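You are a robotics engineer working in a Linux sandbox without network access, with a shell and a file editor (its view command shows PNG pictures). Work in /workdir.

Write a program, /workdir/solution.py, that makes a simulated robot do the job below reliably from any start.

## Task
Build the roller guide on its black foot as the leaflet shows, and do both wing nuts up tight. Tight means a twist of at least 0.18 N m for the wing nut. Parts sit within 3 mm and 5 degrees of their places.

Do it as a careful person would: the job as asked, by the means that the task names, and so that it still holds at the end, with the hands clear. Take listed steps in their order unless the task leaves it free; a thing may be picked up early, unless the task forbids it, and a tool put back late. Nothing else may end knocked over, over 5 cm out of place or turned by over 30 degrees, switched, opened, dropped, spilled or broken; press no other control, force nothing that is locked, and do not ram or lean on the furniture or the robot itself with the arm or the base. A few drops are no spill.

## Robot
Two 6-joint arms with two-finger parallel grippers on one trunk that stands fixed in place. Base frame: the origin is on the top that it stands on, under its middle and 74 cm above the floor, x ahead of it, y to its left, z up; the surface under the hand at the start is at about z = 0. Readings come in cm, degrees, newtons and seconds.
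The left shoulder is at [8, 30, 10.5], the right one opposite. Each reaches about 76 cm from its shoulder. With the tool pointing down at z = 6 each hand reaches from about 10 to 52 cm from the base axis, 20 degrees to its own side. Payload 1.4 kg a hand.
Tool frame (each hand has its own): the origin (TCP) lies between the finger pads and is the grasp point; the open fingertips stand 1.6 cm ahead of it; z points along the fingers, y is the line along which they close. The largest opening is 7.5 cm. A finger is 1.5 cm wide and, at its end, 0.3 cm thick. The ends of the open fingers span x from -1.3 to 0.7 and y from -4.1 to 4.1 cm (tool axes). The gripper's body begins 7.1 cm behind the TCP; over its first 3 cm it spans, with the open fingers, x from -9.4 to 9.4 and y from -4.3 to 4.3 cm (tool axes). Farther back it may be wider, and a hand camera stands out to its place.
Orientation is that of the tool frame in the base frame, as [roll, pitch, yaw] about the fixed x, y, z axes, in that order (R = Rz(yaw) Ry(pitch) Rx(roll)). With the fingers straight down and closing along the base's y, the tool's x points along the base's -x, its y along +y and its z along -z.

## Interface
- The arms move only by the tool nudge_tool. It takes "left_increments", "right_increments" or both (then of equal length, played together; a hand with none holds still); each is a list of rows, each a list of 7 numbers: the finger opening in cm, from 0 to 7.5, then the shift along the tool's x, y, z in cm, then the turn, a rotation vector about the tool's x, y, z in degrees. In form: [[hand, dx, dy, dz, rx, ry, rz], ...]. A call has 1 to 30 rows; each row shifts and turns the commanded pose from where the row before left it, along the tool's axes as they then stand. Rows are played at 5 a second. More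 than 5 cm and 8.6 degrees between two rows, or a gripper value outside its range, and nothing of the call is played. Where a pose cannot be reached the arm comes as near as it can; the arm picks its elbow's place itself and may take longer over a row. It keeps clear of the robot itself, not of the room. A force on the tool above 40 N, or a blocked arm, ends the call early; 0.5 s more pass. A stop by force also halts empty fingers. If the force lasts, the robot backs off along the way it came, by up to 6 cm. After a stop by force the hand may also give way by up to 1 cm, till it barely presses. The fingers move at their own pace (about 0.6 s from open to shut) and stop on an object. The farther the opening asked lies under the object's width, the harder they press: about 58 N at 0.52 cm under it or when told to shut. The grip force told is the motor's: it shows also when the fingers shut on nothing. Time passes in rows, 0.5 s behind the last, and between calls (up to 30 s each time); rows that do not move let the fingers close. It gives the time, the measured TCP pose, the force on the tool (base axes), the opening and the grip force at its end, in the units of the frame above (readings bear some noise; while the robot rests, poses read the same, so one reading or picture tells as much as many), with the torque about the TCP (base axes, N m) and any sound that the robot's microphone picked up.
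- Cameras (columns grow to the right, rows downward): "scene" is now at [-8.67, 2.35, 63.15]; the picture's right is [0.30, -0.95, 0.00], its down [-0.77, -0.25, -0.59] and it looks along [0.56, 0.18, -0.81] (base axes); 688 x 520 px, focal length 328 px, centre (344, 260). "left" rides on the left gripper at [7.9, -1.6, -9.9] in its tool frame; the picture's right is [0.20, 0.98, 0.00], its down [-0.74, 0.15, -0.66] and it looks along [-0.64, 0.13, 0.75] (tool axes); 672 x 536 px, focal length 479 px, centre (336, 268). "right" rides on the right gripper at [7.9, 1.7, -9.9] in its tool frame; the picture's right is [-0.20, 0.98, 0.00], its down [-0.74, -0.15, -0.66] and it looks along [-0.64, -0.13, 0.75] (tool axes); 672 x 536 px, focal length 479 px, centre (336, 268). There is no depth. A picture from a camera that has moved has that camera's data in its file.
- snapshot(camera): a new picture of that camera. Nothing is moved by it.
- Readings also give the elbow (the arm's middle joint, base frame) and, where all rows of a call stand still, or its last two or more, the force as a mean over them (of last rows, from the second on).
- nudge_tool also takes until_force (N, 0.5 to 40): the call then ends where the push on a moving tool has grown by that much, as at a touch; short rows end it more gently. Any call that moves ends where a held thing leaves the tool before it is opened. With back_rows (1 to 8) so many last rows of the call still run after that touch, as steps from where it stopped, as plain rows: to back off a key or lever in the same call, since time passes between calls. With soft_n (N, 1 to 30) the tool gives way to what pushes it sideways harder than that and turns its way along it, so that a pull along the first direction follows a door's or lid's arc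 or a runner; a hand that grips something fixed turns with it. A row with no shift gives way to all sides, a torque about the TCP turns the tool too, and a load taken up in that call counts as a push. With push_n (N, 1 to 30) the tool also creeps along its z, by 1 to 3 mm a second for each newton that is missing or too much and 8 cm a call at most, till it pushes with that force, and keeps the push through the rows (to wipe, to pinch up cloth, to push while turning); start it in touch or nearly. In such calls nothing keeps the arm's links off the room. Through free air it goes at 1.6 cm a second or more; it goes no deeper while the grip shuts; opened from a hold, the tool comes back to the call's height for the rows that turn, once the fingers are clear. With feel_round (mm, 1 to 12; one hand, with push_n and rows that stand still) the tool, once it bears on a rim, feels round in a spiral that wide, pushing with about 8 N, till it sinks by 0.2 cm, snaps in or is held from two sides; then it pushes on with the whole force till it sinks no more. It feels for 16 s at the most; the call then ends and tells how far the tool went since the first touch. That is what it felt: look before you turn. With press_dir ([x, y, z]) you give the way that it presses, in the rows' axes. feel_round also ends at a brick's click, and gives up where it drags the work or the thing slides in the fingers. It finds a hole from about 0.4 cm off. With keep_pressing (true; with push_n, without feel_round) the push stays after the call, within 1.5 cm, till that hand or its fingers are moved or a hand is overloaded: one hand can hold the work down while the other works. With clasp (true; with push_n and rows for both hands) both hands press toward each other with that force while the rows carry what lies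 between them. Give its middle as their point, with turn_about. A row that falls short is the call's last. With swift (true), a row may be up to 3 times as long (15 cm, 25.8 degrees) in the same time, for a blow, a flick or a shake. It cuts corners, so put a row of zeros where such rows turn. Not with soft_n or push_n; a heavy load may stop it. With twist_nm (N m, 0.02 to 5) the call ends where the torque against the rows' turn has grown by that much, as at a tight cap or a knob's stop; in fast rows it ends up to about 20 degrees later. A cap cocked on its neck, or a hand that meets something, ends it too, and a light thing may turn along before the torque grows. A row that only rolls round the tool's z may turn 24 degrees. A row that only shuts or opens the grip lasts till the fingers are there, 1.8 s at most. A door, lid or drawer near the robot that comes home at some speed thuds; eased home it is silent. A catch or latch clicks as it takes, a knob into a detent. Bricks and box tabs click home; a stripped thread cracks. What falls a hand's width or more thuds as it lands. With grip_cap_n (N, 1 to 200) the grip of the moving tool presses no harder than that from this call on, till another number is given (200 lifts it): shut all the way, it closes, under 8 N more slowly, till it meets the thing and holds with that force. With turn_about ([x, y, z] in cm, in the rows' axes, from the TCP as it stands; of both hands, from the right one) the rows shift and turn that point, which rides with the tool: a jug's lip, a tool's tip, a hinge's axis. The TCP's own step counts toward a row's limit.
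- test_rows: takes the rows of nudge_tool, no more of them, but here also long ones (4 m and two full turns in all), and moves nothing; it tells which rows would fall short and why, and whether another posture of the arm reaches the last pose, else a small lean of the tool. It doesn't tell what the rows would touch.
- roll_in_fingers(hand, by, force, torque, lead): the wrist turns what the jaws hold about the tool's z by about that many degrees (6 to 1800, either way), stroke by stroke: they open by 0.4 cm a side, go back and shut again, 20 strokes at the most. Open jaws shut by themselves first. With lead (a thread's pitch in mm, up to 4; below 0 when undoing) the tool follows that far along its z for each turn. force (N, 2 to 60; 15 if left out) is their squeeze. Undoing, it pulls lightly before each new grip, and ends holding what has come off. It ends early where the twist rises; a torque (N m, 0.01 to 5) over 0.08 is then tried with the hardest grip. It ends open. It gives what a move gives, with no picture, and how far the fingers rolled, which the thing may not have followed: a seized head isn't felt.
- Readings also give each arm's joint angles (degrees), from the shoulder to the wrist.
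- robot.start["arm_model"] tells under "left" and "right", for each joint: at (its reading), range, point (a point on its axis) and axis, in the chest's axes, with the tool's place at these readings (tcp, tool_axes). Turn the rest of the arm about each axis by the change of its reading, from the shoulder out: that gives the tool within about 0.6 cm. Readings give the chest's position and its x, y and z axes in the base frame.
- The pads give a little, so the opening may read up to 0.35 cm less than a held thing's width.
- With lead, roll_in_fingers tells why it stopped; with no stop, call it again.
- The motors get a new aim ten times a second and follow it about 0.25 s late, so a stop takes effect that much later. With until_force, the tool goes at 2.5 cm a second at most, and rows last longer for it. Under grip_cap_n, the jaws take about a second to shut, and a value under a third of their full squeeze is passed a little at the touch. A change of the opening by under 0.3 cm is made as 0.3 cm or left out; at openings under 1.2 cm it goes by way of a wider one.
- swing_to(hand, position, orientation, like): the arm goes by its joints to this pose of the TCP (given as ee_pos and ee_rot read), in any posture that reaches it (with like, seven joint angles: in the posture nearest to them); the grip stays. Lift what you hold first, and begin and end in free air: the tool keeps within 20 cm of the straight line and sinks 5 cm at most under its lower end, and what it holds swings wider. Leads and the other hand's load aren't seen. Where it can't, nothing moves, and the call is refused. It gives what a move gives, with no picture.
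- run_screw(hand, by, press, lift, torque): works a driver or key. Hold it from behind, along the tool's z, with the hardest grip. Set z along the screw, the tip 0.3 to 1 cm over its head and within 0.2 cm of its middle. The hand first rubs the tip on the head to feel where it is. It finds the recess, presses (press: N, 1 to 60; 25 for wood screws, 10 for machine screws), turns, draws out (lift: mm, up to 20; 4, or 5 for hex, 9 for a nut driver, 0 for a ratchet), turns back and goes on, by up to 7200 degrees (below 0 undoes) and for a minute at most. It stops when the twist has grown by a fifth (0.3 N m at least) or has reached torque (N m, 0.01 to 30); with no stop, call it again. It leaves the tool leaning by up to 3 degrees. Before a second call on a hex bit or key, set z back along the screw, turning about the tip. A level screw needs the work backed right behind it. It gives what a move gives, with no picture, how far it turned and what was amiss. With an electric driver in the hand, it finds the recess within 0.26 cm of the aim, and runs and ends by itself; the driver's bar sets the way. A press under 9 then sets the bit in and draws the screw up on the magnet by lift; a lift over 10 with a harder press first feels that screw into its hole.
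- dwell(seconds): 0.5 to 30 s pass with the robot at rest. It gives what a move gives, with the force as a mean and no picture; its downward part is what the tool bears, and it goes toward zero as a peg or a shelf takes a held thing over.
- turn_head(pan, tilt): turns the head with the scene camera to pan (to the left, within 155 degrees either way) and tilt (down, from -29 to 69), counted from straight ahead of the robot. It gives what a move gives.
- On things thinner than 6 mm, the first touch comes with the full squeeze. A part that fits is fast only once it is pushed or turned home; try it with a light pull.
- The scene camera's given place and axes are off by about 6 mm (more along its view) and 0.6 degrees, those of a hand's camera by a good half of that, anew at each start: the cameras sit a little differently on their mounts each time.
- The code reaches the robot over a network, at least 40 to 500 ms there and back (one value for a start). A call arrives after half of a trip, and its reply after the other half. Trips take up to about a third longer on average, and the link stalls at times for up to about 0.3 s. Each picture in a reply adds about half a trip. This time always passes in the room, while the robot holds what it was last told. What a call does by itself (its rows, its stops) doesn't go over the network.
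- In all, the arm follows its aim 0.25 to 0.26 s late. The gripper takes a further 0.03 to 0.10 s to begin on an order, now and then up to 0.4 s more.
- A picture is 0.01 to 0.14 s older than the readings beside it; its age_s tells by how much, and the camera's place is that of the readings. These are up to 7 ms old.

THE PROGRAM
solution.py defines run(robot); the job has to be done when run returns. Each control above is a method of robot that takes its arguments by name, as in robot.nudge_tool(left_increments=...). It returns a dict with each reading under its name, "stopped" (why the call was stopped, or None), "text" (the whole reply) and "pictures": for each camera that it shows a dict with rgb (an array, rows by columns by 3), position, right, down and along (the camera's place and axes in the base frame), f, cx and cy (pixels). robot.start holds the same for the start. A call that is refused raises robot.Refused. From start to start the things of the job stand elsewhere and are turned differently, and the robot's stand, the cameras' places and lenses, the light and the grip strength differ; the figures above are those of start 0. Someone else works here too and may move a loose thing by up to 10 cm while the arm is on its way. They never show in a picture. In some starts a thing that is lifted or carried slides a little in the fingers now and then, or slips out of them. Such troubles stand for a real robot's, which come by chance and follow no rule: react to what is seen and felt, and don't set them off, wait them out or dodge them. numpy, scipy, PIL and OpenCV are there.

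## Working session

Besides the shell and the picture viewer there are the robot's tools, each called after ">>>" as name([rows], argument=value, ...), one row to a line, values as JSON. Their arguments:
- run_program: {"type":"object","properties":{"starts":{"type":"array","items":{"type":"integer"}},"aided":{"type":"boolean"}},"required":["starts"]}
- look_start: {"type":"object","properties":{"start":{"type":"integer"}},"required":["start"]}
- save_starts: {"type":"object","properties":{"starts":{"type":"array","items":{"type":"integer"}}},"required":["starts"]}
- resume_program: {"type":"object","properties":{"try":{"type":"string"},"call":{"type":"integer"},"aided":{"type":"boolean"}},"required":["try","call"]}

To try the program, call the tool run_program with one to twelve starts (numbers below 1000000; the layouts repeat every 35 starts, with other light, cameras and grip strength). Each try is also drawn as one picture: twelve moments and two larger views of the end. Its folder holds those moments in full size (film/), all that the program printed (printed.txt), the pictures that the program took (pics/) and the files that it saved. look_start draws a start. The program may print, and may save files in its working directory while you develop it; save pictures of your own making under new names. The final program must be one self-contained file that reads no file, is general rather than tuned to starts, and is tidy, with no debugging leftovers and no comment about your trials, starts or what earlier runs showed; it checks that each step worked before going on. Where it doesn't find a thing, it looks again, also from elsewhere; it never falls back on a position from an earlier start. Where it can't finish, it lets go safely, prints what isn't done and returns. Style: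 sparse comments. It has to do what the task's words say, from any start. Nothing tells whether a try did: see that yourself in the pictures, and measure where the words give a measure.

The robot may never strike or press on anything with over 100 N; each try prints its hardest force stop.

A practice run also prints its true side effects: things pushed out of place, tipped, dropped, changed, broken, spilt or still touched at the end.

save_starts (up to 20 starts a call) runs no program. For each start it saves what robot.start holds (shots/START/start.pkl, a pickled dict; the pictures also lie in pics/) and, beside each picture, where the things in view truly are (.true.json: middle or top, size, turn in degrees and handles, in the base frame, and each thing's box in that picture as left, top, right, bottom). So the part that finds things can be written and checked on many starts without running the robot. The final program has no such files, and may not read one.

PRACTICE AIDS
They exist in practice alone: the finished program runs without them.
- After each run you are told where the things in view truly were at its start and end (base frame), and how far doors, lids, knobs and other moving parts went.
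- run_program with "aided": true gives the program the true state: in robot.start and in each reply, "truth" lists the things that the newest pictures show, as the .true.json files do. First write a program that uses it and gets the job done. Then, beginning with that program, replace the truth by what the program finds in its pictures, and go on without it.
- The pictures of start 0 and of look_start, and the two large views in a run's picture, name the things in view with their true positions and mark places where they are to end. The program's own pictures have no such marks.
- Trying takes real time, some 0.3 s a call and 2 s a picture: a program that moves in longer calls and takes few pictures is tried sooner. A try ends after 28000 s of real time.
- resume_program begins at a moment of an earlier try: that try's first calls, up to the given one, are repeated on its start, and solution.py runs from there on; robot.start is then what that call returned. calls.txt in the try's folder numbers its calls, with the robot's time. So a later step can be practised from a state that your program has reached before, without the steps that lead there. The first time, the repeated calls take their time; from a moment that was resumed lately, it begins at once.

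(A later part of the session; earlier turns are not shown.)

```bash
cd /workdir/dev/src; cat h_spot.py i_plan.py
```

```text
# ---------------------------------------------------------------- finding things

HOLDERS = ("stand", "board", "tray")
ROUND = ("axle", "washer", "bush", "roller", "spacer")
NESTS = {"stand": ("axle", [(x, 0, 0.4) for x in STAND_HOLES]),
         "board": ("washer", [(x, -3, 1.7) for x in BOARD_PEGS]),
         "tray": ("spacer", [(x, 0, 0.8) for x in TRAY_PEGS])}
DECKS = {"foot": FOOT_TOP, "stand": 2.2, "board": 0.8, "tray": 0.8}
Sighting = namedtuple("Sighting", "merit kind pose")


def postures(kind):
    """The ways a thing can rest, each as (pose, the yaws worth trying)."""
    radius, _, length = SHAPES[kind].corners.max(0)
    lying = frame((-length / 2, 0, radius)) @ hinge(1, np.pi / 2)
    half = np.arange(0, 180, 12) * DEG
    if kind == "nut":
        return [(np.eye(4), half), (frame((0, 0.85, 0.68)) @ hinge(0, 100 * DEG), np.r_[half, half + np.pi])]
    if kind == "axle":
        return [(lying, half)]
    if kind in ROUND:
        return [(np.eye(4), np.zeros(1))] + [(lying, half)] * (kind != "washer")
    return [(np.eye(4), np.arange(0, 180, 6) * DEG)]


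def clouds(kind, pose):
    return [apply(pose, solid.corners) for solid in SHAPES[kind].solids]


def over(thing, pose, point):
    """Whether a point lies above the foot or a holder."""
    return np.all(np.abs(apply(inverse(pose), point[None])[0, :2]) < SHAPES[thing].corners.max(0)[:2])


def find_leaflet(picture):
    """The likeliest pose of the leaflet in a scene picture, and its merit."""
    red, blue, light = np.moveaxis(picture.colour - picture.wood, -1, 0)
    woody = ((np.abs(red) < 0.06) & (np.abs(blue) < 0.06) & (light > -0.5)).astype(np.float32)
    edges = (np.hypot(*(norm(slope) for slope in picture.slopes)) > 5 * picture.faint).astype(np.float32)
    printed = np.minimum(cv2.GaussianBlur(edges, (0, 0), 2.5) / 0.4, 1) * (1 - woody)

    def on_sheet(across, heights):
        return np.array([(0.58 * z, y, z) for y in across for z in heights])

    across, heights = np.linspace(-19, 19, 9), np.linspace(2, 24.5, 7)
    cues = ((on_sheet(across, heights), printed, 2), (on_sheet((-24.5, 24.5), heights), printed, -1),
            (on_sheet(across, [0.9]), woody, -1), (on_sheet(across, [0]) - 1.5 * X, woody, 1))
    tries = np.mgrid[20:90:2.5, -60:61:3, -70:71:7].reshape(3, -1).T
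    for step in (1, 0.3, 0):
        poses = inverse(picture.pose) @ frame(tries * (1, 1, 0)) @ hinge(2, tries[:, 2] * DEG)
        merits = sum(weight * sample(image, picture.project(apply(poses, points))).mean(1)
                     for points, image, weight in cues)
        best = tries[merits.argmax()]
        tries = best + step * np.mgrid[-3:3:9j, -3:3:9j, -7:7:9j].reshape(3, -1).T
    return merits.max(), standing(*best[:2], 0, best[2] * DEG)


def locate_leaflet(pictures):
    """The leaflet's pose from the picture that shows it best, drawn to its edges."""
    (_, pose), picture = max(((find_leaflet(picture), picture) for picture in pictures), key=lambda entry: entry[0][0])
    shape, cov = SHAPES["leaflet"], np.diag(slack(2.5, 0.3, 1.0, 4) ** 2)
    expected = inverse(picture.pose) @ pose
    guesses = search(picture, shape, expected, cov, np.ones(picture.size[::-1], np.float32), np.random.default_rng(0))
    fit = max((Fit(picture, shape, expected, cov, [], guess) for _, guess in guesses + [(0, expected)]),
              key=lambda fit: fit.score)
    pose = picture.pose @ fit.pose if fit.score > 0.5 else pose
    return standing(*pose[:2, 3], 0, heading(pose))


def swollen(mask, cells):
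    disc = cv2.getStructuringElement(cv2.MORPH_ELLIPSE, (2 * cells + 1,) * 2)
    return cv2.dilate(mask.astype(np.uint8), disc) > 0


class TopView:
    """A picture laid onto the table's plane, in which things are spotted by their silhouettes."""

    CELL = 0.15

    def __init__(self, picture, camera, low, high, screens=()):
        self.eye, self.low = camera[:3, 3], np.asarray(low, float)
        cells = np.dstack(np.meshgrid(*(np.arange(a, b, self.CELL) for a, b in zip(low, high)), [0.0]))
        seen = apply(inverse(camera), cells)
        pixels = picture.project(seen)
        self.shown = picture.inside(pixels, 0) & (seen[..., 2] > 2)
        for solid, to_solid in screens:
            self.shown[self.shown] = ~solid.hides(apply(to_solid, seen[self.shown]), to_solid[:3, 3], 0.25)
        colour = sample(picture.colour - picture.wood.astype(np.float32), pixels)
        change = colour
        for scale in ((0.08, 0.08, 0.5), (0.05, 0.06, 0.2)):
            woody = (norm(change / scale) < 1) & self.shown
            weight = woody[..., None].astype(np.float32)
            sums = cv2.blur(np.dstack([colour * weight, weight]), (45, 45))
            change = colour - sums[..., :3] / (sums[..., 3:] + 0.02)
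        red, blue, light = np.moveaxis(change, -1, 0)
        self.odd = (norm(change / (0.06, 0.07, 0.22)) > 1) | ~self.shown
        self.blue = blue - red > 0.48
        self.orange = (red > 0.15) & (red > -0.55 * blue)
        self.gold = (blue < -0.14) & ~self.orange
        self.black = (light < -0.55) & (blue > 0.05) & ~swollen(self.blue, 2)
        self.grey = self.odd & ~swollen(self.blue | self.orange | self.gold, 2)
        self.white = self.odd & (light > -0.05) & ~self.gold

    def cells(self, points):
        reach = self.eye[2] / np.maximum(self.eye[2] - points[..., 2:], 3)
        return ((self.eye + (points - self.eye) * reach)[..., :2] - self.low) / self.CELL

    def paint(self, canvas, clouds, corner=0, grow=0):
        """Draw the silhouettes of clouds of points."""
        for points in clouds:
            hull = cv2.convexHull((16 * (self.cells(points) - corner)).astype(np.int32))
            cv2.fillConvexPoly(canvas, hull, 1, shift=4)
            if grow:
                cv2.polylines(canvas, [hull], True, 1, int(2 * grow / self.CELL), shift=4)
        return canvas

    def silhouette(self, clouds, grow=0):
        return self.paint(np.zeros(self.shown.shape, np.uint8), clouds, grow=grow) > 0

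    def hide(self, clouds, grow):
        self.shown &= ~self.silhouette(clouds, grow)

    def place(self, cell, height):
        """The point at a height that is seen in front of a cell."""
        return self.eye + (np.r_[self.low + self.CELL * cell, 0] - self.eye) * (1 - height / self.eye[2])

    def matches(self, kind, mask, cell, scope, decks):
        """For each way a thing may rest near a cell, how much of a mask it explains, and the sighting."""
        shape = SHAPES[kind]
        rim = int(max(0.6, 0.25 * shape.radius) / self.CELL)
        for rest, yaws in postures(kind):
            middle = apply(rest, shape.middle[None])[0, 2]
            deck = max([DECKS[thing] for thing, pose in decks
                        if over(thing, pose, self.place(cell, DECKS[thing] + middle))], default=0)
            spot = frame(self.place(cell, deck + middle) - middle * Z)
            half = int(norm(self.cells(apply(spot @ rest, shape.corners)) - cell).max() * 1.15) + rim
            size = (2 * (half + scope) + 1,) * 2
            shown, filled = (cv2.getRectSubPix(np.pad(image, 1).view(np.uint8), size, (cell + 1).tolist(), None, cv2.CV_32F)
                             for image in (self.shown, mask & self.shown))
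            for yaw in yaws:
                pose = spot @ hinge(2, yaw) @ rest
                stamp = self.paint(np.zeros((2 * half + 1,) * 2, np.float32), clouds(kind, pose), cell - half)
                hits, area, near = (cv2.matchTemplate(image, pattern, cv2.TM_CCORR) for image, pattern in
                                    ((filled, stamp), (shown, stamp), (filled, np.float32(swollen(stamp, rim)))))
                merits = hits / (np.maximum(area, 0.5 * area + 0.4 * stamp.sum()) + near - hits)
                _, merit, _, best = cv2.minMaxLoc(merits)
                shift = self.place(cell + best - scope, deck + middle) - self.place(cell, deck + middle)
                merit -= 0.07 * (lean(rest) > 1)
                yield merit ** 2 * hits[best[::-1]], Sighting(merit, kind, frame(shift) @ pose)

    def spot(self, kinds, seeds, mask, areas, least, decks=()):
        """Things that fill the mask around those blobs of seeds whose area lies in a range."""
        _, labels, stats, _ = cv2.connectedComponentsWithStats((seeds & self.shown).view(np.uint8))
        sizes = stats[:, 4] * self.CELL ** 2
        found = []
        for label in np.flatnonzero((sizes > areas[0]) & (sizes < areas[1])):
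            blob = (labels == label) & seeds
            around = swollen(blob, 11) & ~swollen(blob, 5)
            if (~self.odd | self.blue)[around].mean() < 0.55 or blob[[0, -1]].any() or blob[:, [0, -1]].any():
                continue
            while (blob & self.shown).sum() * self.CELL ** 2 > areas[0]:
                cells = np.argwhere(blob & self.shown)[:, ::-1]
                cell, scope = cells.mean(0).round(), int(0.3 * np.ptp(cells, axis=0).max()) + 8
                matches = [match for kind in kinds for match in self.matches(kind, mask, cell, scope, decks)]
                _, best = max(matches, key=lambda match: match[0])
                covered = self.silhouette(clouds(best.kind, best.pose), 0.45)
                if best.merit < least or not (covered & blob & self.shown).any():
                    break
                found.append(best)
                blob &= ~covered
                if best.kind not in DECKS:
                    self.shown &= ~covered
        return found

    def big_things(self):
        """The foot and the holders."""
        laden = swollen(self.blue | self.gold | self.orange, 2)
        found = self.spot(["foot"], self.black, self.odd & ~self.blue, (30, 400), 0.6)
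        found += self.spot(HOLDERS, self.blue, laden, (20, 500), 0.5)
        for k, (merit, kind, pose) in enumerate(found):
            if kind == "board":
                pose = max(pose, pose @ hinge(2, np.pi), key=lambda T: self.gold[self.silhouette(
                    [apply(T @ frame(nest), SHAPES["washer"].corners) for nest in NESTS[kind][1]])].sum())
                found[k] = Sighting(merit, kind, pose)
        return found

    def parts(self, decks):
        """The parts on the table and on the decks, each given as (kind, pose)."""
        found = []
        for thing, pose in decks:
            kind, nests = NESTS.get(thing, (None, ()))
            for nest in nests:
                cloud = clouds(kind, pose @ frame(nest))
                cells = self.silhouette(cloud) & self.shown
                filling = self.gold if kind == "washer" else self.odd & ~self.blue
                merit = filling[cells].sum() / (cells.sum() + 20)
                if merit > (0.3 if thing == "tray" else 0.15):
                    found.append(Sighting(merit, kind, pose @ frame(nest)))
                    self.hide(cloud, 0.45)
        turned = ~swollen(~swollen(self.orange | self.white, 4), 3)
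        found += self.spot(["roller", "bush"], self.orange, turned, (0.8, 40), 0.4, decks)
        found += self.spot(["washer"], self.gold, self.gold, (2, 20), 0.45, decks)
        for thing, pose in decks:
            self.hide(clouds(thing, pose), 0.75)
        found += self.spot(["rail"], self.grey, self.grey, (20, 150), 0.55)
        return found + self.spot(["spacer", "nut", "axle"], self.grey, self.grey, (1.1, 25), 0.45)
# ---------------------------------------------------------------- choosing grasps

# A seat's heights: the top of its pin, the narrow mouth, where the part is let go and where it rests.
Seat = namedtuple("Seat", "kind x top mouth release rest")
SEATS = ([Seat("axle", x, FOOT_TOP, FOOT_TOP, 0.45, 0.4) for x in SOCKETS]
         + [Seat("washer", x, 5.8, 5.8, 4.4, 1.6) for x in SOCKETS]
         + [Seat("bush", x, 5.8, 5.8, 4.0, 1.9) for x in SOCKETS]
         + [Seat("roller", x, 5.8, 4.7, 3.4, 1.9) for x in SOCKETS]
         + [Seat("spacer", x, STUD_TOP, STUD_TOP, 5.0, 1.6) for x in STUDS]
         + [Seat("rail", 0.0, STUD_TOP, STUD_TOP, 4.8, 4.8)]
         + [Seat("nut", x, STUD_TOP, STUD_TOP, 6.1, 6.0) for x in STUDS])
# For each part: how high on it the pads lie, how much higher for a leaning hand, and its width there.
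GRIPS = {"axle": (3.7, 1.0, 0.8), "washer": (0.0, 0, 2.4), "bush": (1.3, 0.9, 1.4), "roller": (1.0, 0.9, 3.2),
         "spacer": (1.6, 1.0, 1.3), "rail": (0.9, 0, 3.0), "nut": (0.55, 0, 1.3)}
OVER_PINS, NUT_OPENING = 7.6, 5.0
SPINS = np.arange(0, 360, 15) * DEG
TILTS = np.r_[-65:45:5, 45:66:2.5] * DEG
STROKE_TILTS = np.array([0, 6, -6, 12, -12]) * DEG
Transfer = namedtuple("Transfer", "cost arm flip grasp width opening goal")
Stroke = namedtuple("Stroke", "ease tilt low high")


def upright(pose):
    return lean(pose) < 45 * DEG


def flips(kind, pose):
    """The frames in which a part looks alike; a lying tube can be stood on either end."""
    if kind not in ROUND or upright(pose):
        return [np.eye(4)]
    return [np.eye(4), frame(SHAPES[kind].corners[:, 2].max() * Z) @ hinge(0, np.pi)]


def grasps(kind, pose, tilt, along):
    """Tool poses in a part's frame that pinch it with level jaws, so far off its axis; and the width."""
    height, higher, width = GRIPS[kind]
    height += higher * np.clip(abs(tilt) / (20 * DEG) - 1.75, 0, 1) * upright(pose)
    spins = SPINS if kind in ROUND else np.array([0, np.pi])
    if not upright(pose):
        spins = np.arctan2(-pose[2, 1], -pose[2, 0]) + np.array([0, np.pi])
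        if kind == "nut":
            height, width = 1.3, 3.2
    tools = pose @ frame((along, 0, height)) @ pointing(spins, tilt) @ frame(-PAD)
    floor = apply(pose, SHAPES[kind].corners)[:, 2].min()
    if kind == "washer" and floor > FOOT_TOP + 0.05:
        floor = 0
    lift = (floor + 0.13 - apply(tools, finger_corners(width))[..., 2].min(1)).clip(0)
    return inverse(pose) @ raised(tools, lift)[lift < 0.65], width


def above(tools, height):
    """Tool poses higher up, and drawn back the more, the more they lean."""
    return frame(height * (Z - 0.25 * tools[..., :3, 2] * (1, 1, 0))) @ tools


def awkwardness(arm, q):
    """A cost for postures that twist the wrist or lie near the end of a joint's range."""
    room = arm.room(q)
    costs = (q[..., 4] / (60 * DEG)) ** 2 + (q[..., 5] / (120 * DEG)) ** 2 + (2 - room / (6 * DEG)).clip(0) ** 2
    return np.where(room > 2.5 * DEG, costs, np.inf)


def cheapest(arm, stages, opening, obstacles, least, doubt=0.0, bound=np.inf):
    """Of several ways, each a row of tool poses, the index and cost of the best. Doubt shuffles them."""
    best = None
    if stages.size:
        q = arm.reach(stages)
        costs = awkwardness(arm, q).max(1) + doubt * np.random.default_rng(int(100 * doubt)).random(len(q))
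        for k in np.argsort(costs):
            if costs[k] >= bound:
                break
            space = clearance(arm, q[k], opening, obstacles).min()
            cost = costs[k] + 1.5 * max(2.2 - space, 0) ** 2
            if space > least and cost < bound:
                best, bound = k, cost
    return best, bound


def seat_poses(foot, seat):
    """The poses in which a part may be let go at its seat."""
    return foot @ standing(seat.x, 0, seat.release) @ hinge(2, SPINS[::12] if seat.kind == "rail" else SPINS)


def putting(goals, grasp):
    """For each goal, the tool's poses at it, part way up and clear of the pins."""
    heights = np.outer(np.maximum(OVER_PINS - goals[:, 2, 3], 2.5) if goals[0, 2, 3] > 0.1 else
                       np.full(len(goals), 4.0), (0, 0.4, 1))
    return raised((goals @ grasp)[:, None], heights)


def turning(arm, foot, x, height, yaws, tilt):
    """The postures that hold a nut at a height on a stud, with the hand at some yaws."""
    place = apply(foot, np.array([(x, 0, height + GRIPS["nut"][0])]))[0]
    return arm.reach(frame(place) @ pointing(yaws, tilt) @ frame(-PAD))


def plan_stroke(arm, foot, x, obstacles, tilts, least):
    """The tilt with which a hand can give the nut on a stud half a turn, and its least and greatest yaw."""
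    stud = apply(foot, x * X[None])[0] - arm.base
    bearing = np.arctan2(stud[1], stud[0])
    yaws, best = bearing + np.arange(-130, 131, 5) * DEG, None
    for tilt in tilts if norm(stud[:2]) < 48 else ():
        q, higher = (turning(arm, foot, x, height, yaws, tilt) for height in (6.2, 7.4))
        ease = np.minimum(arm.room(q), arm.room(higher)) / (8 * DEG)
        ease[ease > 0] = np.minimum(ease[ease > 0], 0.4 + 2 * (clearance(arm, q[ease > 0], NUT_OPENING, obstacles) - SNUG))
        windows = np.lib.stride_tricks.sliding_window_view(ease, 38).min(1).clip(max=0.8)
        k = np.argmax(windows - 0.02 * np.abs(yaws[:len(windows)] + np.pi / 2 - bearing))
        if windows[k] > (best.ease + 0.1 if best else least):
            spare = np.argmin(np.r_[ease[k:], 0] > min(least, 0.3)) - 1
            best = Stroke(windows[k], tilt, yaws[k], yaws[k + spare])
        if best and best.ease > 0.7:
            break
    return best


def best_transfer(arms, kind, pose, goals, obstacles, doubt=0.0, bound=np.inf):
    """The best way to take a part from a pose to one of its goals, or None.

    Each arm comes with the cost of putting it to work and the tilts that it may use.
    """
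    best = None
    least = max(SNUG - doubt / 3, 0.2)
    options = [(switch + (tilt / (40 * DEG)) ** 2 + abs(along) / 2 + 2 * (play < 1), arm, tilt, along, play)
               for arm, switch, tilts in arms for tilt in tilts for play in (1.6, 0.8)
               for along in ((0, 2, -2) if kind == "rail" else (0,))]
    options.sort(key=lambda option: option[0])
    for (cost, arm, tilt, along, play), flip in itertools.product(options, flips(kind, pose)):
        if cost >= bound:
            break
        holds, width = grasps(kind, pose @ flip, tilt, along)
        tools = pose @ flip @ holds
        k, taking = cheapest(arm, np.stack([tools, above(tools, 2), above(tools, 5)], 1), width + play,
                             obstacles[arm], least, doubt, bound - cost)
        if k is not None:
            j, giving = cheapest(arm, putting(goals, holds[k]), width + 1.4, obstacles[arm], least, 0,
                                 bound - cost - taking)
            if j is not None:
                bound = cost + taking + giving
                best = Transfer(bound, arm, flip, holds[k], width, width + play, goals[j])
    return best
```

```bash
cd /workdir/dev/src; cat j_bench.py; cat ../debug.py ../harness.py ../build.sh ../res.sh
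```

```text
# ---------------------------------------------------------------- the bench

HIGH = np.array([0, -32, 78, 99, 0, 0]) * DEG
PARKED = np.array([115, 10, 60, 90, 0, 0]) * DEG
HEAD_SWEEPS = ([(45, 55), (0, 55), (-45, 55)], [(25, 48), (-20, 48), (70, 62), (-75, 66)])
SURE = 3.0
GOOD = {"nut": 0.5, "leaflet": 0.5}
NUDGE, SHOVE = slack(0.25, 0.01, 0.1, 2), slack(1.2, 0.01, 0.1, 8)
SLIDE = np.array([0.12, 0.12, 0.4, 6 * DEG, 6 * DEG, 2 * DEG])


def good(body, fit):
    return fit.score > GOOD.get(body.kind, 0.6)


def merged(sightings):
    """One sighting for each group that shows the same thing, with the merits added up."""
    groups = []
    for sighting in sorted(sightings, key=lambda s: -s.merit):
        reach = 5.0 if sighting.kind in DECKS else 2.4
        group = next((g for g in groups if TINTS[g[0].kind] == TINTS[sighting.kind]
                      and norm(centre(g[0]) - centre(sighting)) < reach), None)
        group.append(sighting) if group else groups.append([sighting])
    for group in groups:
        parties = ([s for s in group if s.kind == leader.kind and upright(s.pose) == upright(leader.pose)]
                   for leader in group)
        party = max(parties, key=lambda members: sum(s.merit ** 3 for s in members))
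        shift = np.mean([centre(s) for s in party], 0) - centre(party[0])
        yield Sighting(sum(s.merit for s in party), party[0].kind, frame(shift * (1, 1, 0)) @ party[0].pose)


def centre(sighting):
    return apply(sighting.pose, SHAPES[sighting.kind].middle[None])[0]


class Bench:
    """The things on the table as far as they are known, and the ways of looking at them."""

    def __init__(self, robot):
        self.robot, self.belief = robot, Belief()
        self.arms = [Arm(robot, name, self.belief) for name in ("left", "right")]
        self.bodies, self.built, self.calibrated = [], [], []
        self.foot = self.leaflet = None
        self.surveys = 0
        for arm in self.arms:
            jaws = self.add("jaws", np.eye(4), slack(0.02, 0.02, 0.1, 0.1), arm)
            view = View(robot.start["pictures"][arm.name], arm, arm.opening)
            fit = view.measure(jaws, [])
            if fit.score > 0.3:
                self.belief.update(view.relative(jaws), fit)
            self.forget(jaws)

    def add(self, kind, pose, sigmas, holder=None, trust=0.0):
        self.bodies.append(Body(self.belief, kind, pose, sigmas, holder, trust))
        return self.bodies[-1]

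    def forget(self, body):
        for child in [other for other in self.bodies if other.holder is body]:
            self.forget(child)
        if body in self.bodies:
            self.bodies.remove(body)
            self.belief.spare.append(body.part)

    def loose(self):
        """The holders and the parts that are neither built in nor held."""
        kept = [self.foot, self.leaflet] + self.built + [arm.load for arm in self.arms]
        return [body for body in self.bodies if body not in kept]

    def obstacles(self, mover, *ignored):
        points = [TRUNK] + [apply(body.pose(), BACKDROP if body is self.leaflet else body.shape.skin)
                            for body in self.bodies if body not in ignored and body.holder not in self.arms]
        return np.vstack(points + [(SOCKET if arm is mover else COLUMN) + arm.base * (1, 1, 0) for arm in self.arms])

    # ------------------------------------------------------------ moving

    def travel(self, arm, goal, grip=None):
        """Go to a posture, over the things on the table."""
        opening, obstacles = max(arm.opening, grip or 0), self.obstacles(arm)
        path, margin = route(arm, arm.q, goal, opening, obstacles)
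        if margin < -0.3:
            ends = [np.r_[q[0], HIGH[1:]] for q in (arm.q, goal)]
            legs = [route(arm, a, b, opening, obstacles) for a, b in zip([arm.q] + ends, ends + [goal])]
            if min(leg[1] for leg in legs) > margin:
                path, margin = np.vstack([leg[0] for leg in legs]), min(leg[1] for leg in legs)
        if margin < -0.3:
            say('route margin', margin)
        self.move(arm, path, 3.5, grip=grip)

    def move(self, arm, path, pace, **options):
        if not arm.follow(path, pace, **options):
            raise Setback(f"the {arm.name} arm was stopped: {arm.stopped}")

    def rise(self, arm, height, pace=1.5):
        """Lift the hand, drawing it back where it cannot go straight up."""
        start = arm.pose()
        for back in (0, 0.25, 0.6, 1.2):
            way = height * (Z - back * unit((start[:3, 3] - arm.base) * (1, 1, 0)))
            path = arm.line(raised(start, min(height, 2.0)), frame(way) @ start)
            if arm.room(path).min() > min(arm.room(arm.q), 2 * DEG) - DEG:
                break
        else:
            path = arm.sink(PAD, -height)
        self.move(arm, path, pace)

    def park(self, arm):
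        parked = PARKED * (np.sign(arm.base[1]), 1, 1, 1, 1, 1)
        if norm(arm.q - parked) > 10 * DEG:
            high = np.r_[arm.q[0], HIGH[1:]]
            rise = route(arm, arm.q, high, arm.opening, self.obstacles(arm))[0] if self.bodies else high
            self.move(arm, np.vstack([rise, np.r_[parked[0], HIGH[1:]], parked]), 4.0)

    # ------------------------------------------------------------ the scene camera

    def survey(self):
        """Find everything anew, with the arms out of the way."""
        for arm in self.arms:
            self.park(arm)
        pictures = []
        for pan, tilt in HEAD_SWEEPS[self.surveys % 2]:
            self.robot.turn_head(pan=pan, tilt=tilt)
            pictures.append(Picture(self.robot.snapshot(camera="scene")["pictures"]["scene"]))
        self.surveys += 1
        if not self.leaflet:
            self.leaflet = self.add("leaflet", locate_leaflet(pictures), slack(1.2, 0.05, 0.5, 2))
        for body in self.loose():
            self.forget(body)
        tops = [self.table_in(picture) for picture in pictures]
        bigs = [list(filter(self.on_bench, top.big_things())) for top in tops]
        decks = {s.kind: s for s in sorted(merged(sum(bigs, [])), key=lambda s: s.merit)}.values()
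        for deck in decks:
            self.enter(deck._replace(merit=deck.merit / len(tops)), 1.1)
        if not self.foot:
            raise Lost("the foot was not seen")
        parts = []
        for top, own in zip(tops, bigs):
            own = dict(next((s for s in own if s.kind == deck.kind and norm(centre(s) - centre(deck)) < 4), deck)[1:]
                       for deck in decks)
            foot = nearest_twin(own.get("foot", self.foot.pose()), self.foot.pose())
            top.hide([cloud for body in self.built for cloud in clouds(body.kind, foot @ body.local())], 0.9)
            parts += filter(self.on_bench, top.parts(own.items()))
        for part in sorted(merged(parts), key=lambda s: -s.merit):
            self.enter(part._replace(merit=part.merit / len(tops)), 1.1)
        say('survey', *['%s(%.0f,%.0f)%.1f' % (b.kind[:3], *b.middle()[:2], b.trust) for b in self.bodies])

    def table_in(self, picture):
        top = TopView(picture, picture.pose, (-25, -70), (88, 85))
        for arm in self.arms:
            top.hide(arm_clouds(arm, arm.q, arm.opening), 1.2)
        top.hide([solid.corners for solid in POLE], 1.5)
        top.hide([apply(self.leaflet.pose(), np.array(leaflet(18)))], 1.0)
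        return top

    def on_bench(self, sighting):
        place = centre(sighting)
        behind = apply(inverse(self.leaflet.pose()), place[None])[0, 0]
        return -68 < behind < 16 and min(norm(place - arm.base) for arm in self.arms) < 75

    def enter(self, sighting, error):
        """Take a sighting into the list of things."""
        trust, kind, pose = sighting
        if kind == "foot":
            if not self.foot:
                far_end_first = pose if pose[:2, 0] @ (self.arms[0].base - pose[:3, 3])[:2] > 0 else pose @ hinge(2, np.pi)
                self.foot = self.add(kind, far_end_first, slack(error, yaw=4), trust=trust)
            elif not self.foot.trust or norm(centre(sighting) - self.foot.middle()) < 15:
                pose = nearest_twin(pose, self.foot.pose())
                if norm(gap(pose, self.foot.pose()) * (1, 1, 0, 0, 0, 12)) > 3.5:
                    self.foot.reset(pose, slack(1.6, yaw=6))
            return
        for holder in self.bodies:
            nested, nests = NESTS.get(holder.kind, (None, ()))
            for nest in nests if nested == kind and upright(pose) else ():
                if norm(pose[:3, 3] - apply(holder.pose(), np.array([nest]))[0]) < 2.2 and abs(pose[2, 3] - nest[2]) < 0.1:
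                    for twin in [b for b in self.bodies if b.holder is holder and norm(b.local()[:3, 3] - nest) < 1]:
                        self.forget(twin)
                    self.add(kind, frame(nest), slack(0.1, 0.02, 1.0 if kind == "axle" else 0.2), holder, trust)
                    return
        if trust < 0.35 and any(body.trust > trust and norm(apply(body.pose(), body.shape.skin) - centre(sighting)).min()
                                < 1.6 for body in self.loose() if body.kind not in DECKS or pose[2, 3] < 0.75):
            return
        yaw = 30 if kind == "nut" else 12 if not upright(pose) else 0 if kind in ROUND else 5
        body = self.add(kind, pose, slack(error, yaw=yaw), trust=trust)
        if kind in NESTS and sum(part.kind == NESTS[kind][0] for part in self.built) < len(NESTS[kind][1]):
            for nest in NESTS[kind][1]:
                self.enter(Sighting(0.01, NESTS[kind][0], body.pose() @ frame(nest)), error)

    # ------------------------------------------------------------ the hand cameras

    def look(self, arm):
        view = View(self.robot.snapshot(camera=arm.name)["pictures"][arm.name], arm, arm.opening)
        arm.q = view.q
        return view

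    def track(self, view, body, *drifts, wary=False):
        """Learn from a body in a picture; if it fits badly, allow that it has drifted. Gives the fit."""
        fit, drifted = view.measure(body, self.bodies), None
        for drift in drifts:
            if wary or fit.score < 0.75:
                other = view.measure(body, self.bodies, drift)
                if other.score > max(fit.score + 0.07, 0.45) and other.length > 0.6 * fit.length:
                    fit, drifted = other, drift
        before = body.local()
        if fit.score > 0.45 and (body.trust >= SURE or good(body, fit)):
            if drifted is not None:
                body.loosen(drifted)
            self.belief.update(view.relative(body), fit)
            body.trust = SURE
        note(body, fit, before, drifted)
        return fit

    def look_round(self, view, part, radius=13.0):
        """Make sure of the things that stand near a part; the large ones come first."""
        place = part.middle()
        near = [body for body in self.loose() + [self.foot, self.leaflet] if body is not part and (
            body is part.holder or norm(apply(body.pose(), body.shape.skin) - place).min() < radius)]
        doubtful = []
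        for body in sorted(near, key=lambda body: (body is not part.holder, -body.shape.radius)):
            if body.kind in DECKS or body.trust < SURE:
                fit = self.track(view, body, *[NUDGE] * (body.kind in DECKS))
                if body.trust < SURE and fit.share > 0.7 and body.kind in GRIPS and not body.holder:
                    doubtful.append(body)
        return doubtful

    def spot(self, view, place):
        """Enter the loose parts that a hand camera sees around a place."""
        top = TopView(view, view.camera(), place[:2] - 17, place[:2] + 17, view.gripper())
        decks = [(body.kind, body.pose()) for body in self.bodies if body.kind in DECKS]
        top.hide([apply(self.leaflet.pose(), np.array(leaflet(18)))], 1.0)
        top.hide([solid.corners + arm.base * (1, 1, 0) for arm in self.arms for solid in ARM_BASE] + [POLE[0].corners], 1.0)
        top.hide([cloud for body in self.built for cloud in clouds(body.kind, body.pose())], 0.3)
        for sighting in filter(self.on_bench, top.parts(decks)):
            twins = [body for body in self.loose() if TINTS[body.kind] == TINTS[sighting.kind]
                     and norm(body.middle() - centre(sighting)) < 2.8]
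            if all(twin.trust < SURE for twin in twins):
                for twin in twins:
                    self.forget(twin)
                say('spotted', sighting.kind, centre(sighting), sighting.merit)
                self.enter(sighting._replace(merit=1 + sighting.merit), 0.7)

    def viewpoints(self, arm, place, count):
        """Postures, unlike one another, from which the hand camera sees a place."""
        bearing = np.arctan2(*(place - arm.base)[1::-1])
        yaw, pitch, distance = np.array(list(itertools.product(
            (0, 45, -45, 80, -80), (10, 0, 25, 40, 55, -15, -30), (24, 20, 29)))).T
        sight = unit(arm.nominal_mount[:3, 2] + 0.3 * Z + 0.1 * X)
        q = arm.reach(frame(place) @ pointing(bearing + yaw * DEG, pitch * DEG)
                      @ frame(-arm.nominal_mount[:3, 3] - np.outer(distance, sight)))
        free = (arm.room(q) > 4 * DEG) & (apply(arm.true(q), hand_corners(arm, OPEN))[..., 2].min(1) > 8.5)
        space = np.zeros(len(q))
        space[free] = clearance(arm, q[free], OPEN, self.obstacles(arm))
        costs = np.abs(pitch) / 90 + (distance > 25) * 0.4 + (pitch < 0) * 0.5 + 2 * (3.2 - space).clip(0)
        q, costs, chosen = q[space > 1.6], costs[space > 1.6], []
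        for _ in range(min(count, len(q))):
            apart = np.min([norm(q - other) for other in chosen], 0) if chosen else -awkwardness(arm, q)
            chosen.append(q[np.argmax(apart - costs - 99 * (apart == 0) * bool(chosen))])
        for _ in range(len(chosen)):
            yield chosen.pop(int(np.argmin(norm(np.array(chosen) - arm.q)) if _ else 0))

    def ready(self, arm, part):
        """Clear the way for an arm; at its first use, learn its errors by looking at a thing from all round."""
        for other in self.arms:
            if other is not arm:
                self.park(other)
        if arm not in self.calibrated:
            mark = self.foot if norm(self.foot.middle() - arm.base) < 56 else part
            seen = 0
            for q in self.viewpoints(arm, mark.middle() * (1, 1, 0.5), 7):
                self.travel(arm, q, OPEN)
                view = self.look(arm)
                seen += good(mark, self.track(view, mark, SHOVE))
            if seen < 3:
                raise Lost(f"the {mark.kind} is not where it was seen")
            self.calibrated.append(arm)


def note(body, fit, before, drifted):
    d = gap(body.local(), before)
    say('   see', '%s %.2f/%d/%.1f' % (body.kind, fit.score, fit.length, fit.surprise), np.r_[d[:3] * 10, d[3:] / DEG].round(1), 'DRIFT %.2f' % drifted[0] if drifted is not None else '')
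def show(t):
    return ['none'] if not t else [t.arm.name, 'cost %.1f tilt %.0f' % (t.cost, np.arccos(-t.grasp[2, 2]) / DEG), 'goal', t.goal[:3, 3]]
NAMES = {'guide foot': 'foot', 'steel axle': 'axle', 'thrust washer': 'washer', 'bronze bush': 'bush', 'guide roller': 'roller', 'spacer': 'spacer', 'top rail': 'rail', 'wing nut': 'nut'}
def truly(job, part):
    T = PROXY.truth or []
    f = [t for t in T if t['name'] == 'guide foot']
    if f:
        F = standing(*f[0]['centre'][:2], 0, f[0]['yaw'] * DEG); F = nearest_twin(F, job.foot.pose())
        c = [(apply(inverse(F), np.array([t['centre']]))[0], t) for t in T if NAMES.get(t['name']) == part.kind]
        c = [(p, t) for p, t in c if norm(p[:2] - part.local()[:2, 3]) < 2.5]
        say('TRUE', part.kind, *['%s tilt %s yaw %s' % (p.round(2), t['tilt'], t['yaw']) for p, t in c], 'foot', f[0]['centre'][:2], f[0]['yaw'])
def _miss(job, b, seat):
    P = inverse(job.seat_pose(seat, 0, 0)) @ b.pose(); return np.r_[P[:3, 3] * 10, P[:2, 2] / DEG].round(1)
Job.miss = _miss


# ======== development harness
import pickle as _pickle, sys as _sys, types as _types, traceback as _tb, time as _time, os as _os
np.set_printoptions(precision=3, suppress=True, linewidth=200)
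_mod = _types.ModuleType('job'); _sys.modules['job'] = _mod
for _k, _v in list(globals().items()):
    if isinstance(_v, type) and _v.__module__ == __name__:
        _v.__module__ = 'job'; setattr(_mod, _k, _v)
LOG = []
class Proxy:
    def __init__(s, robot):
        s.robot, s.start, s.Refused, s.n, s.truth, s.time = robot, robot.start, robot.Refused, 0, robot.start.get('truth'), robot.start.get('time', 0)
        s.rec('start', {}, robot.start)
    def rec(s, name, kw, r):
        d = {k: v for k, v in r.items() if k != 'pictures'}
        d['pictures'] = {c: {a: b for a, b in p.items() if a != 'rgb'} for c, p in r.get('pictures', {}).items()}
        d['call'], d['kw'], d['n'] = name, kw, s.n
        LOG.append(d)
        if r.get('truth'): s.truth = r['truth']
        s.time = r.get('time', s.time); s.text = r.get('text')
        if r.get('stopped'): say('STOP', r['stopped'][:90])
    def __getattr__(s, name):
        def call(**kw):
            s.n += 1
            try: r = getattr(s.robot, name)(**kw)
            except s.Refused as e:
                LOG.append(dict(call=name, kw=kw, n=s.n, refused=str(e), pictures={})); say('REFUSED', name, e); raise
            s.rec(name, kw, r)
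            return r
        return call
PROXY = None
def say(*a):
    a = ['%3d %4.0f' % (PROXY.n, PROXY.time) if PROXY else ''] + [('%.2f' % x if isinstance(x, float) else x) for x in a]
    with open('say.txt', 'a') as f: print(*a, file=f)
    if a[1] in ('cpu',): print(*a)
class _P(_pickle.Pickler):
    def persistent_id(s, o): return 'robot' if isinstance(o, Proxy) else None
class _U(_pickle.Unpickler):
    def persistent_load(s, k): return PROXY
def keep(job):
    with open('state%03d.pkl' % PROXY.n, 'wb') as f: _P(f).dump(job)
def restore(path):
    with open(path, 'rb') as f: j = _U(f).load()
    for b, s in zip(j.built, SEATS): b.seat = getattr(b, 'seat', None) or s
    for b in j.bodies: b.tight = getattr(b, 'tight', False); b.seat = getattr(b, 'seat', None)
    j.untested = getattr(j, 'untested', [])
    for a in j.arms: a.note(PROXY.last); a.aim = None
    return j
def resumed(robot):
    import glob
    robot.last = robot.start
    if 'left_ee_pos' not in robot.start: robot.last = robot.dwell(seconds=0.5)
    return restore(RESUME)
if 'RESUME' in globals(): _Job, Job = Job, resumed
_main = run
def run(robot):
    global PROXY
    PROXY = Proxy(robot); t = _time.process_time()
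    try: _main(PROXY)
    except Exception: _tb.print_exc(file=_sys.stdout)
    finally:
        _pickle.dump(LOG, open('log.pkl', 'wb')); say('cpu', _time.process_time() - t)
#!/bin/bash
# build.sh [extra.py ...]: development build with the harness
cd /workdir; cat dev/src/*.py dev/debug.py "$@" dev/harness.py > solution.py; python -m py_compile solution.py
#!/bin/bash
# res.sh state.pkl : build that resumes from a saved state
echo "RESUME='/workdir/$1'" > /workdir/dev/res.py; /workdir/dev/build.sh dev/res.py "${@:2}"
```

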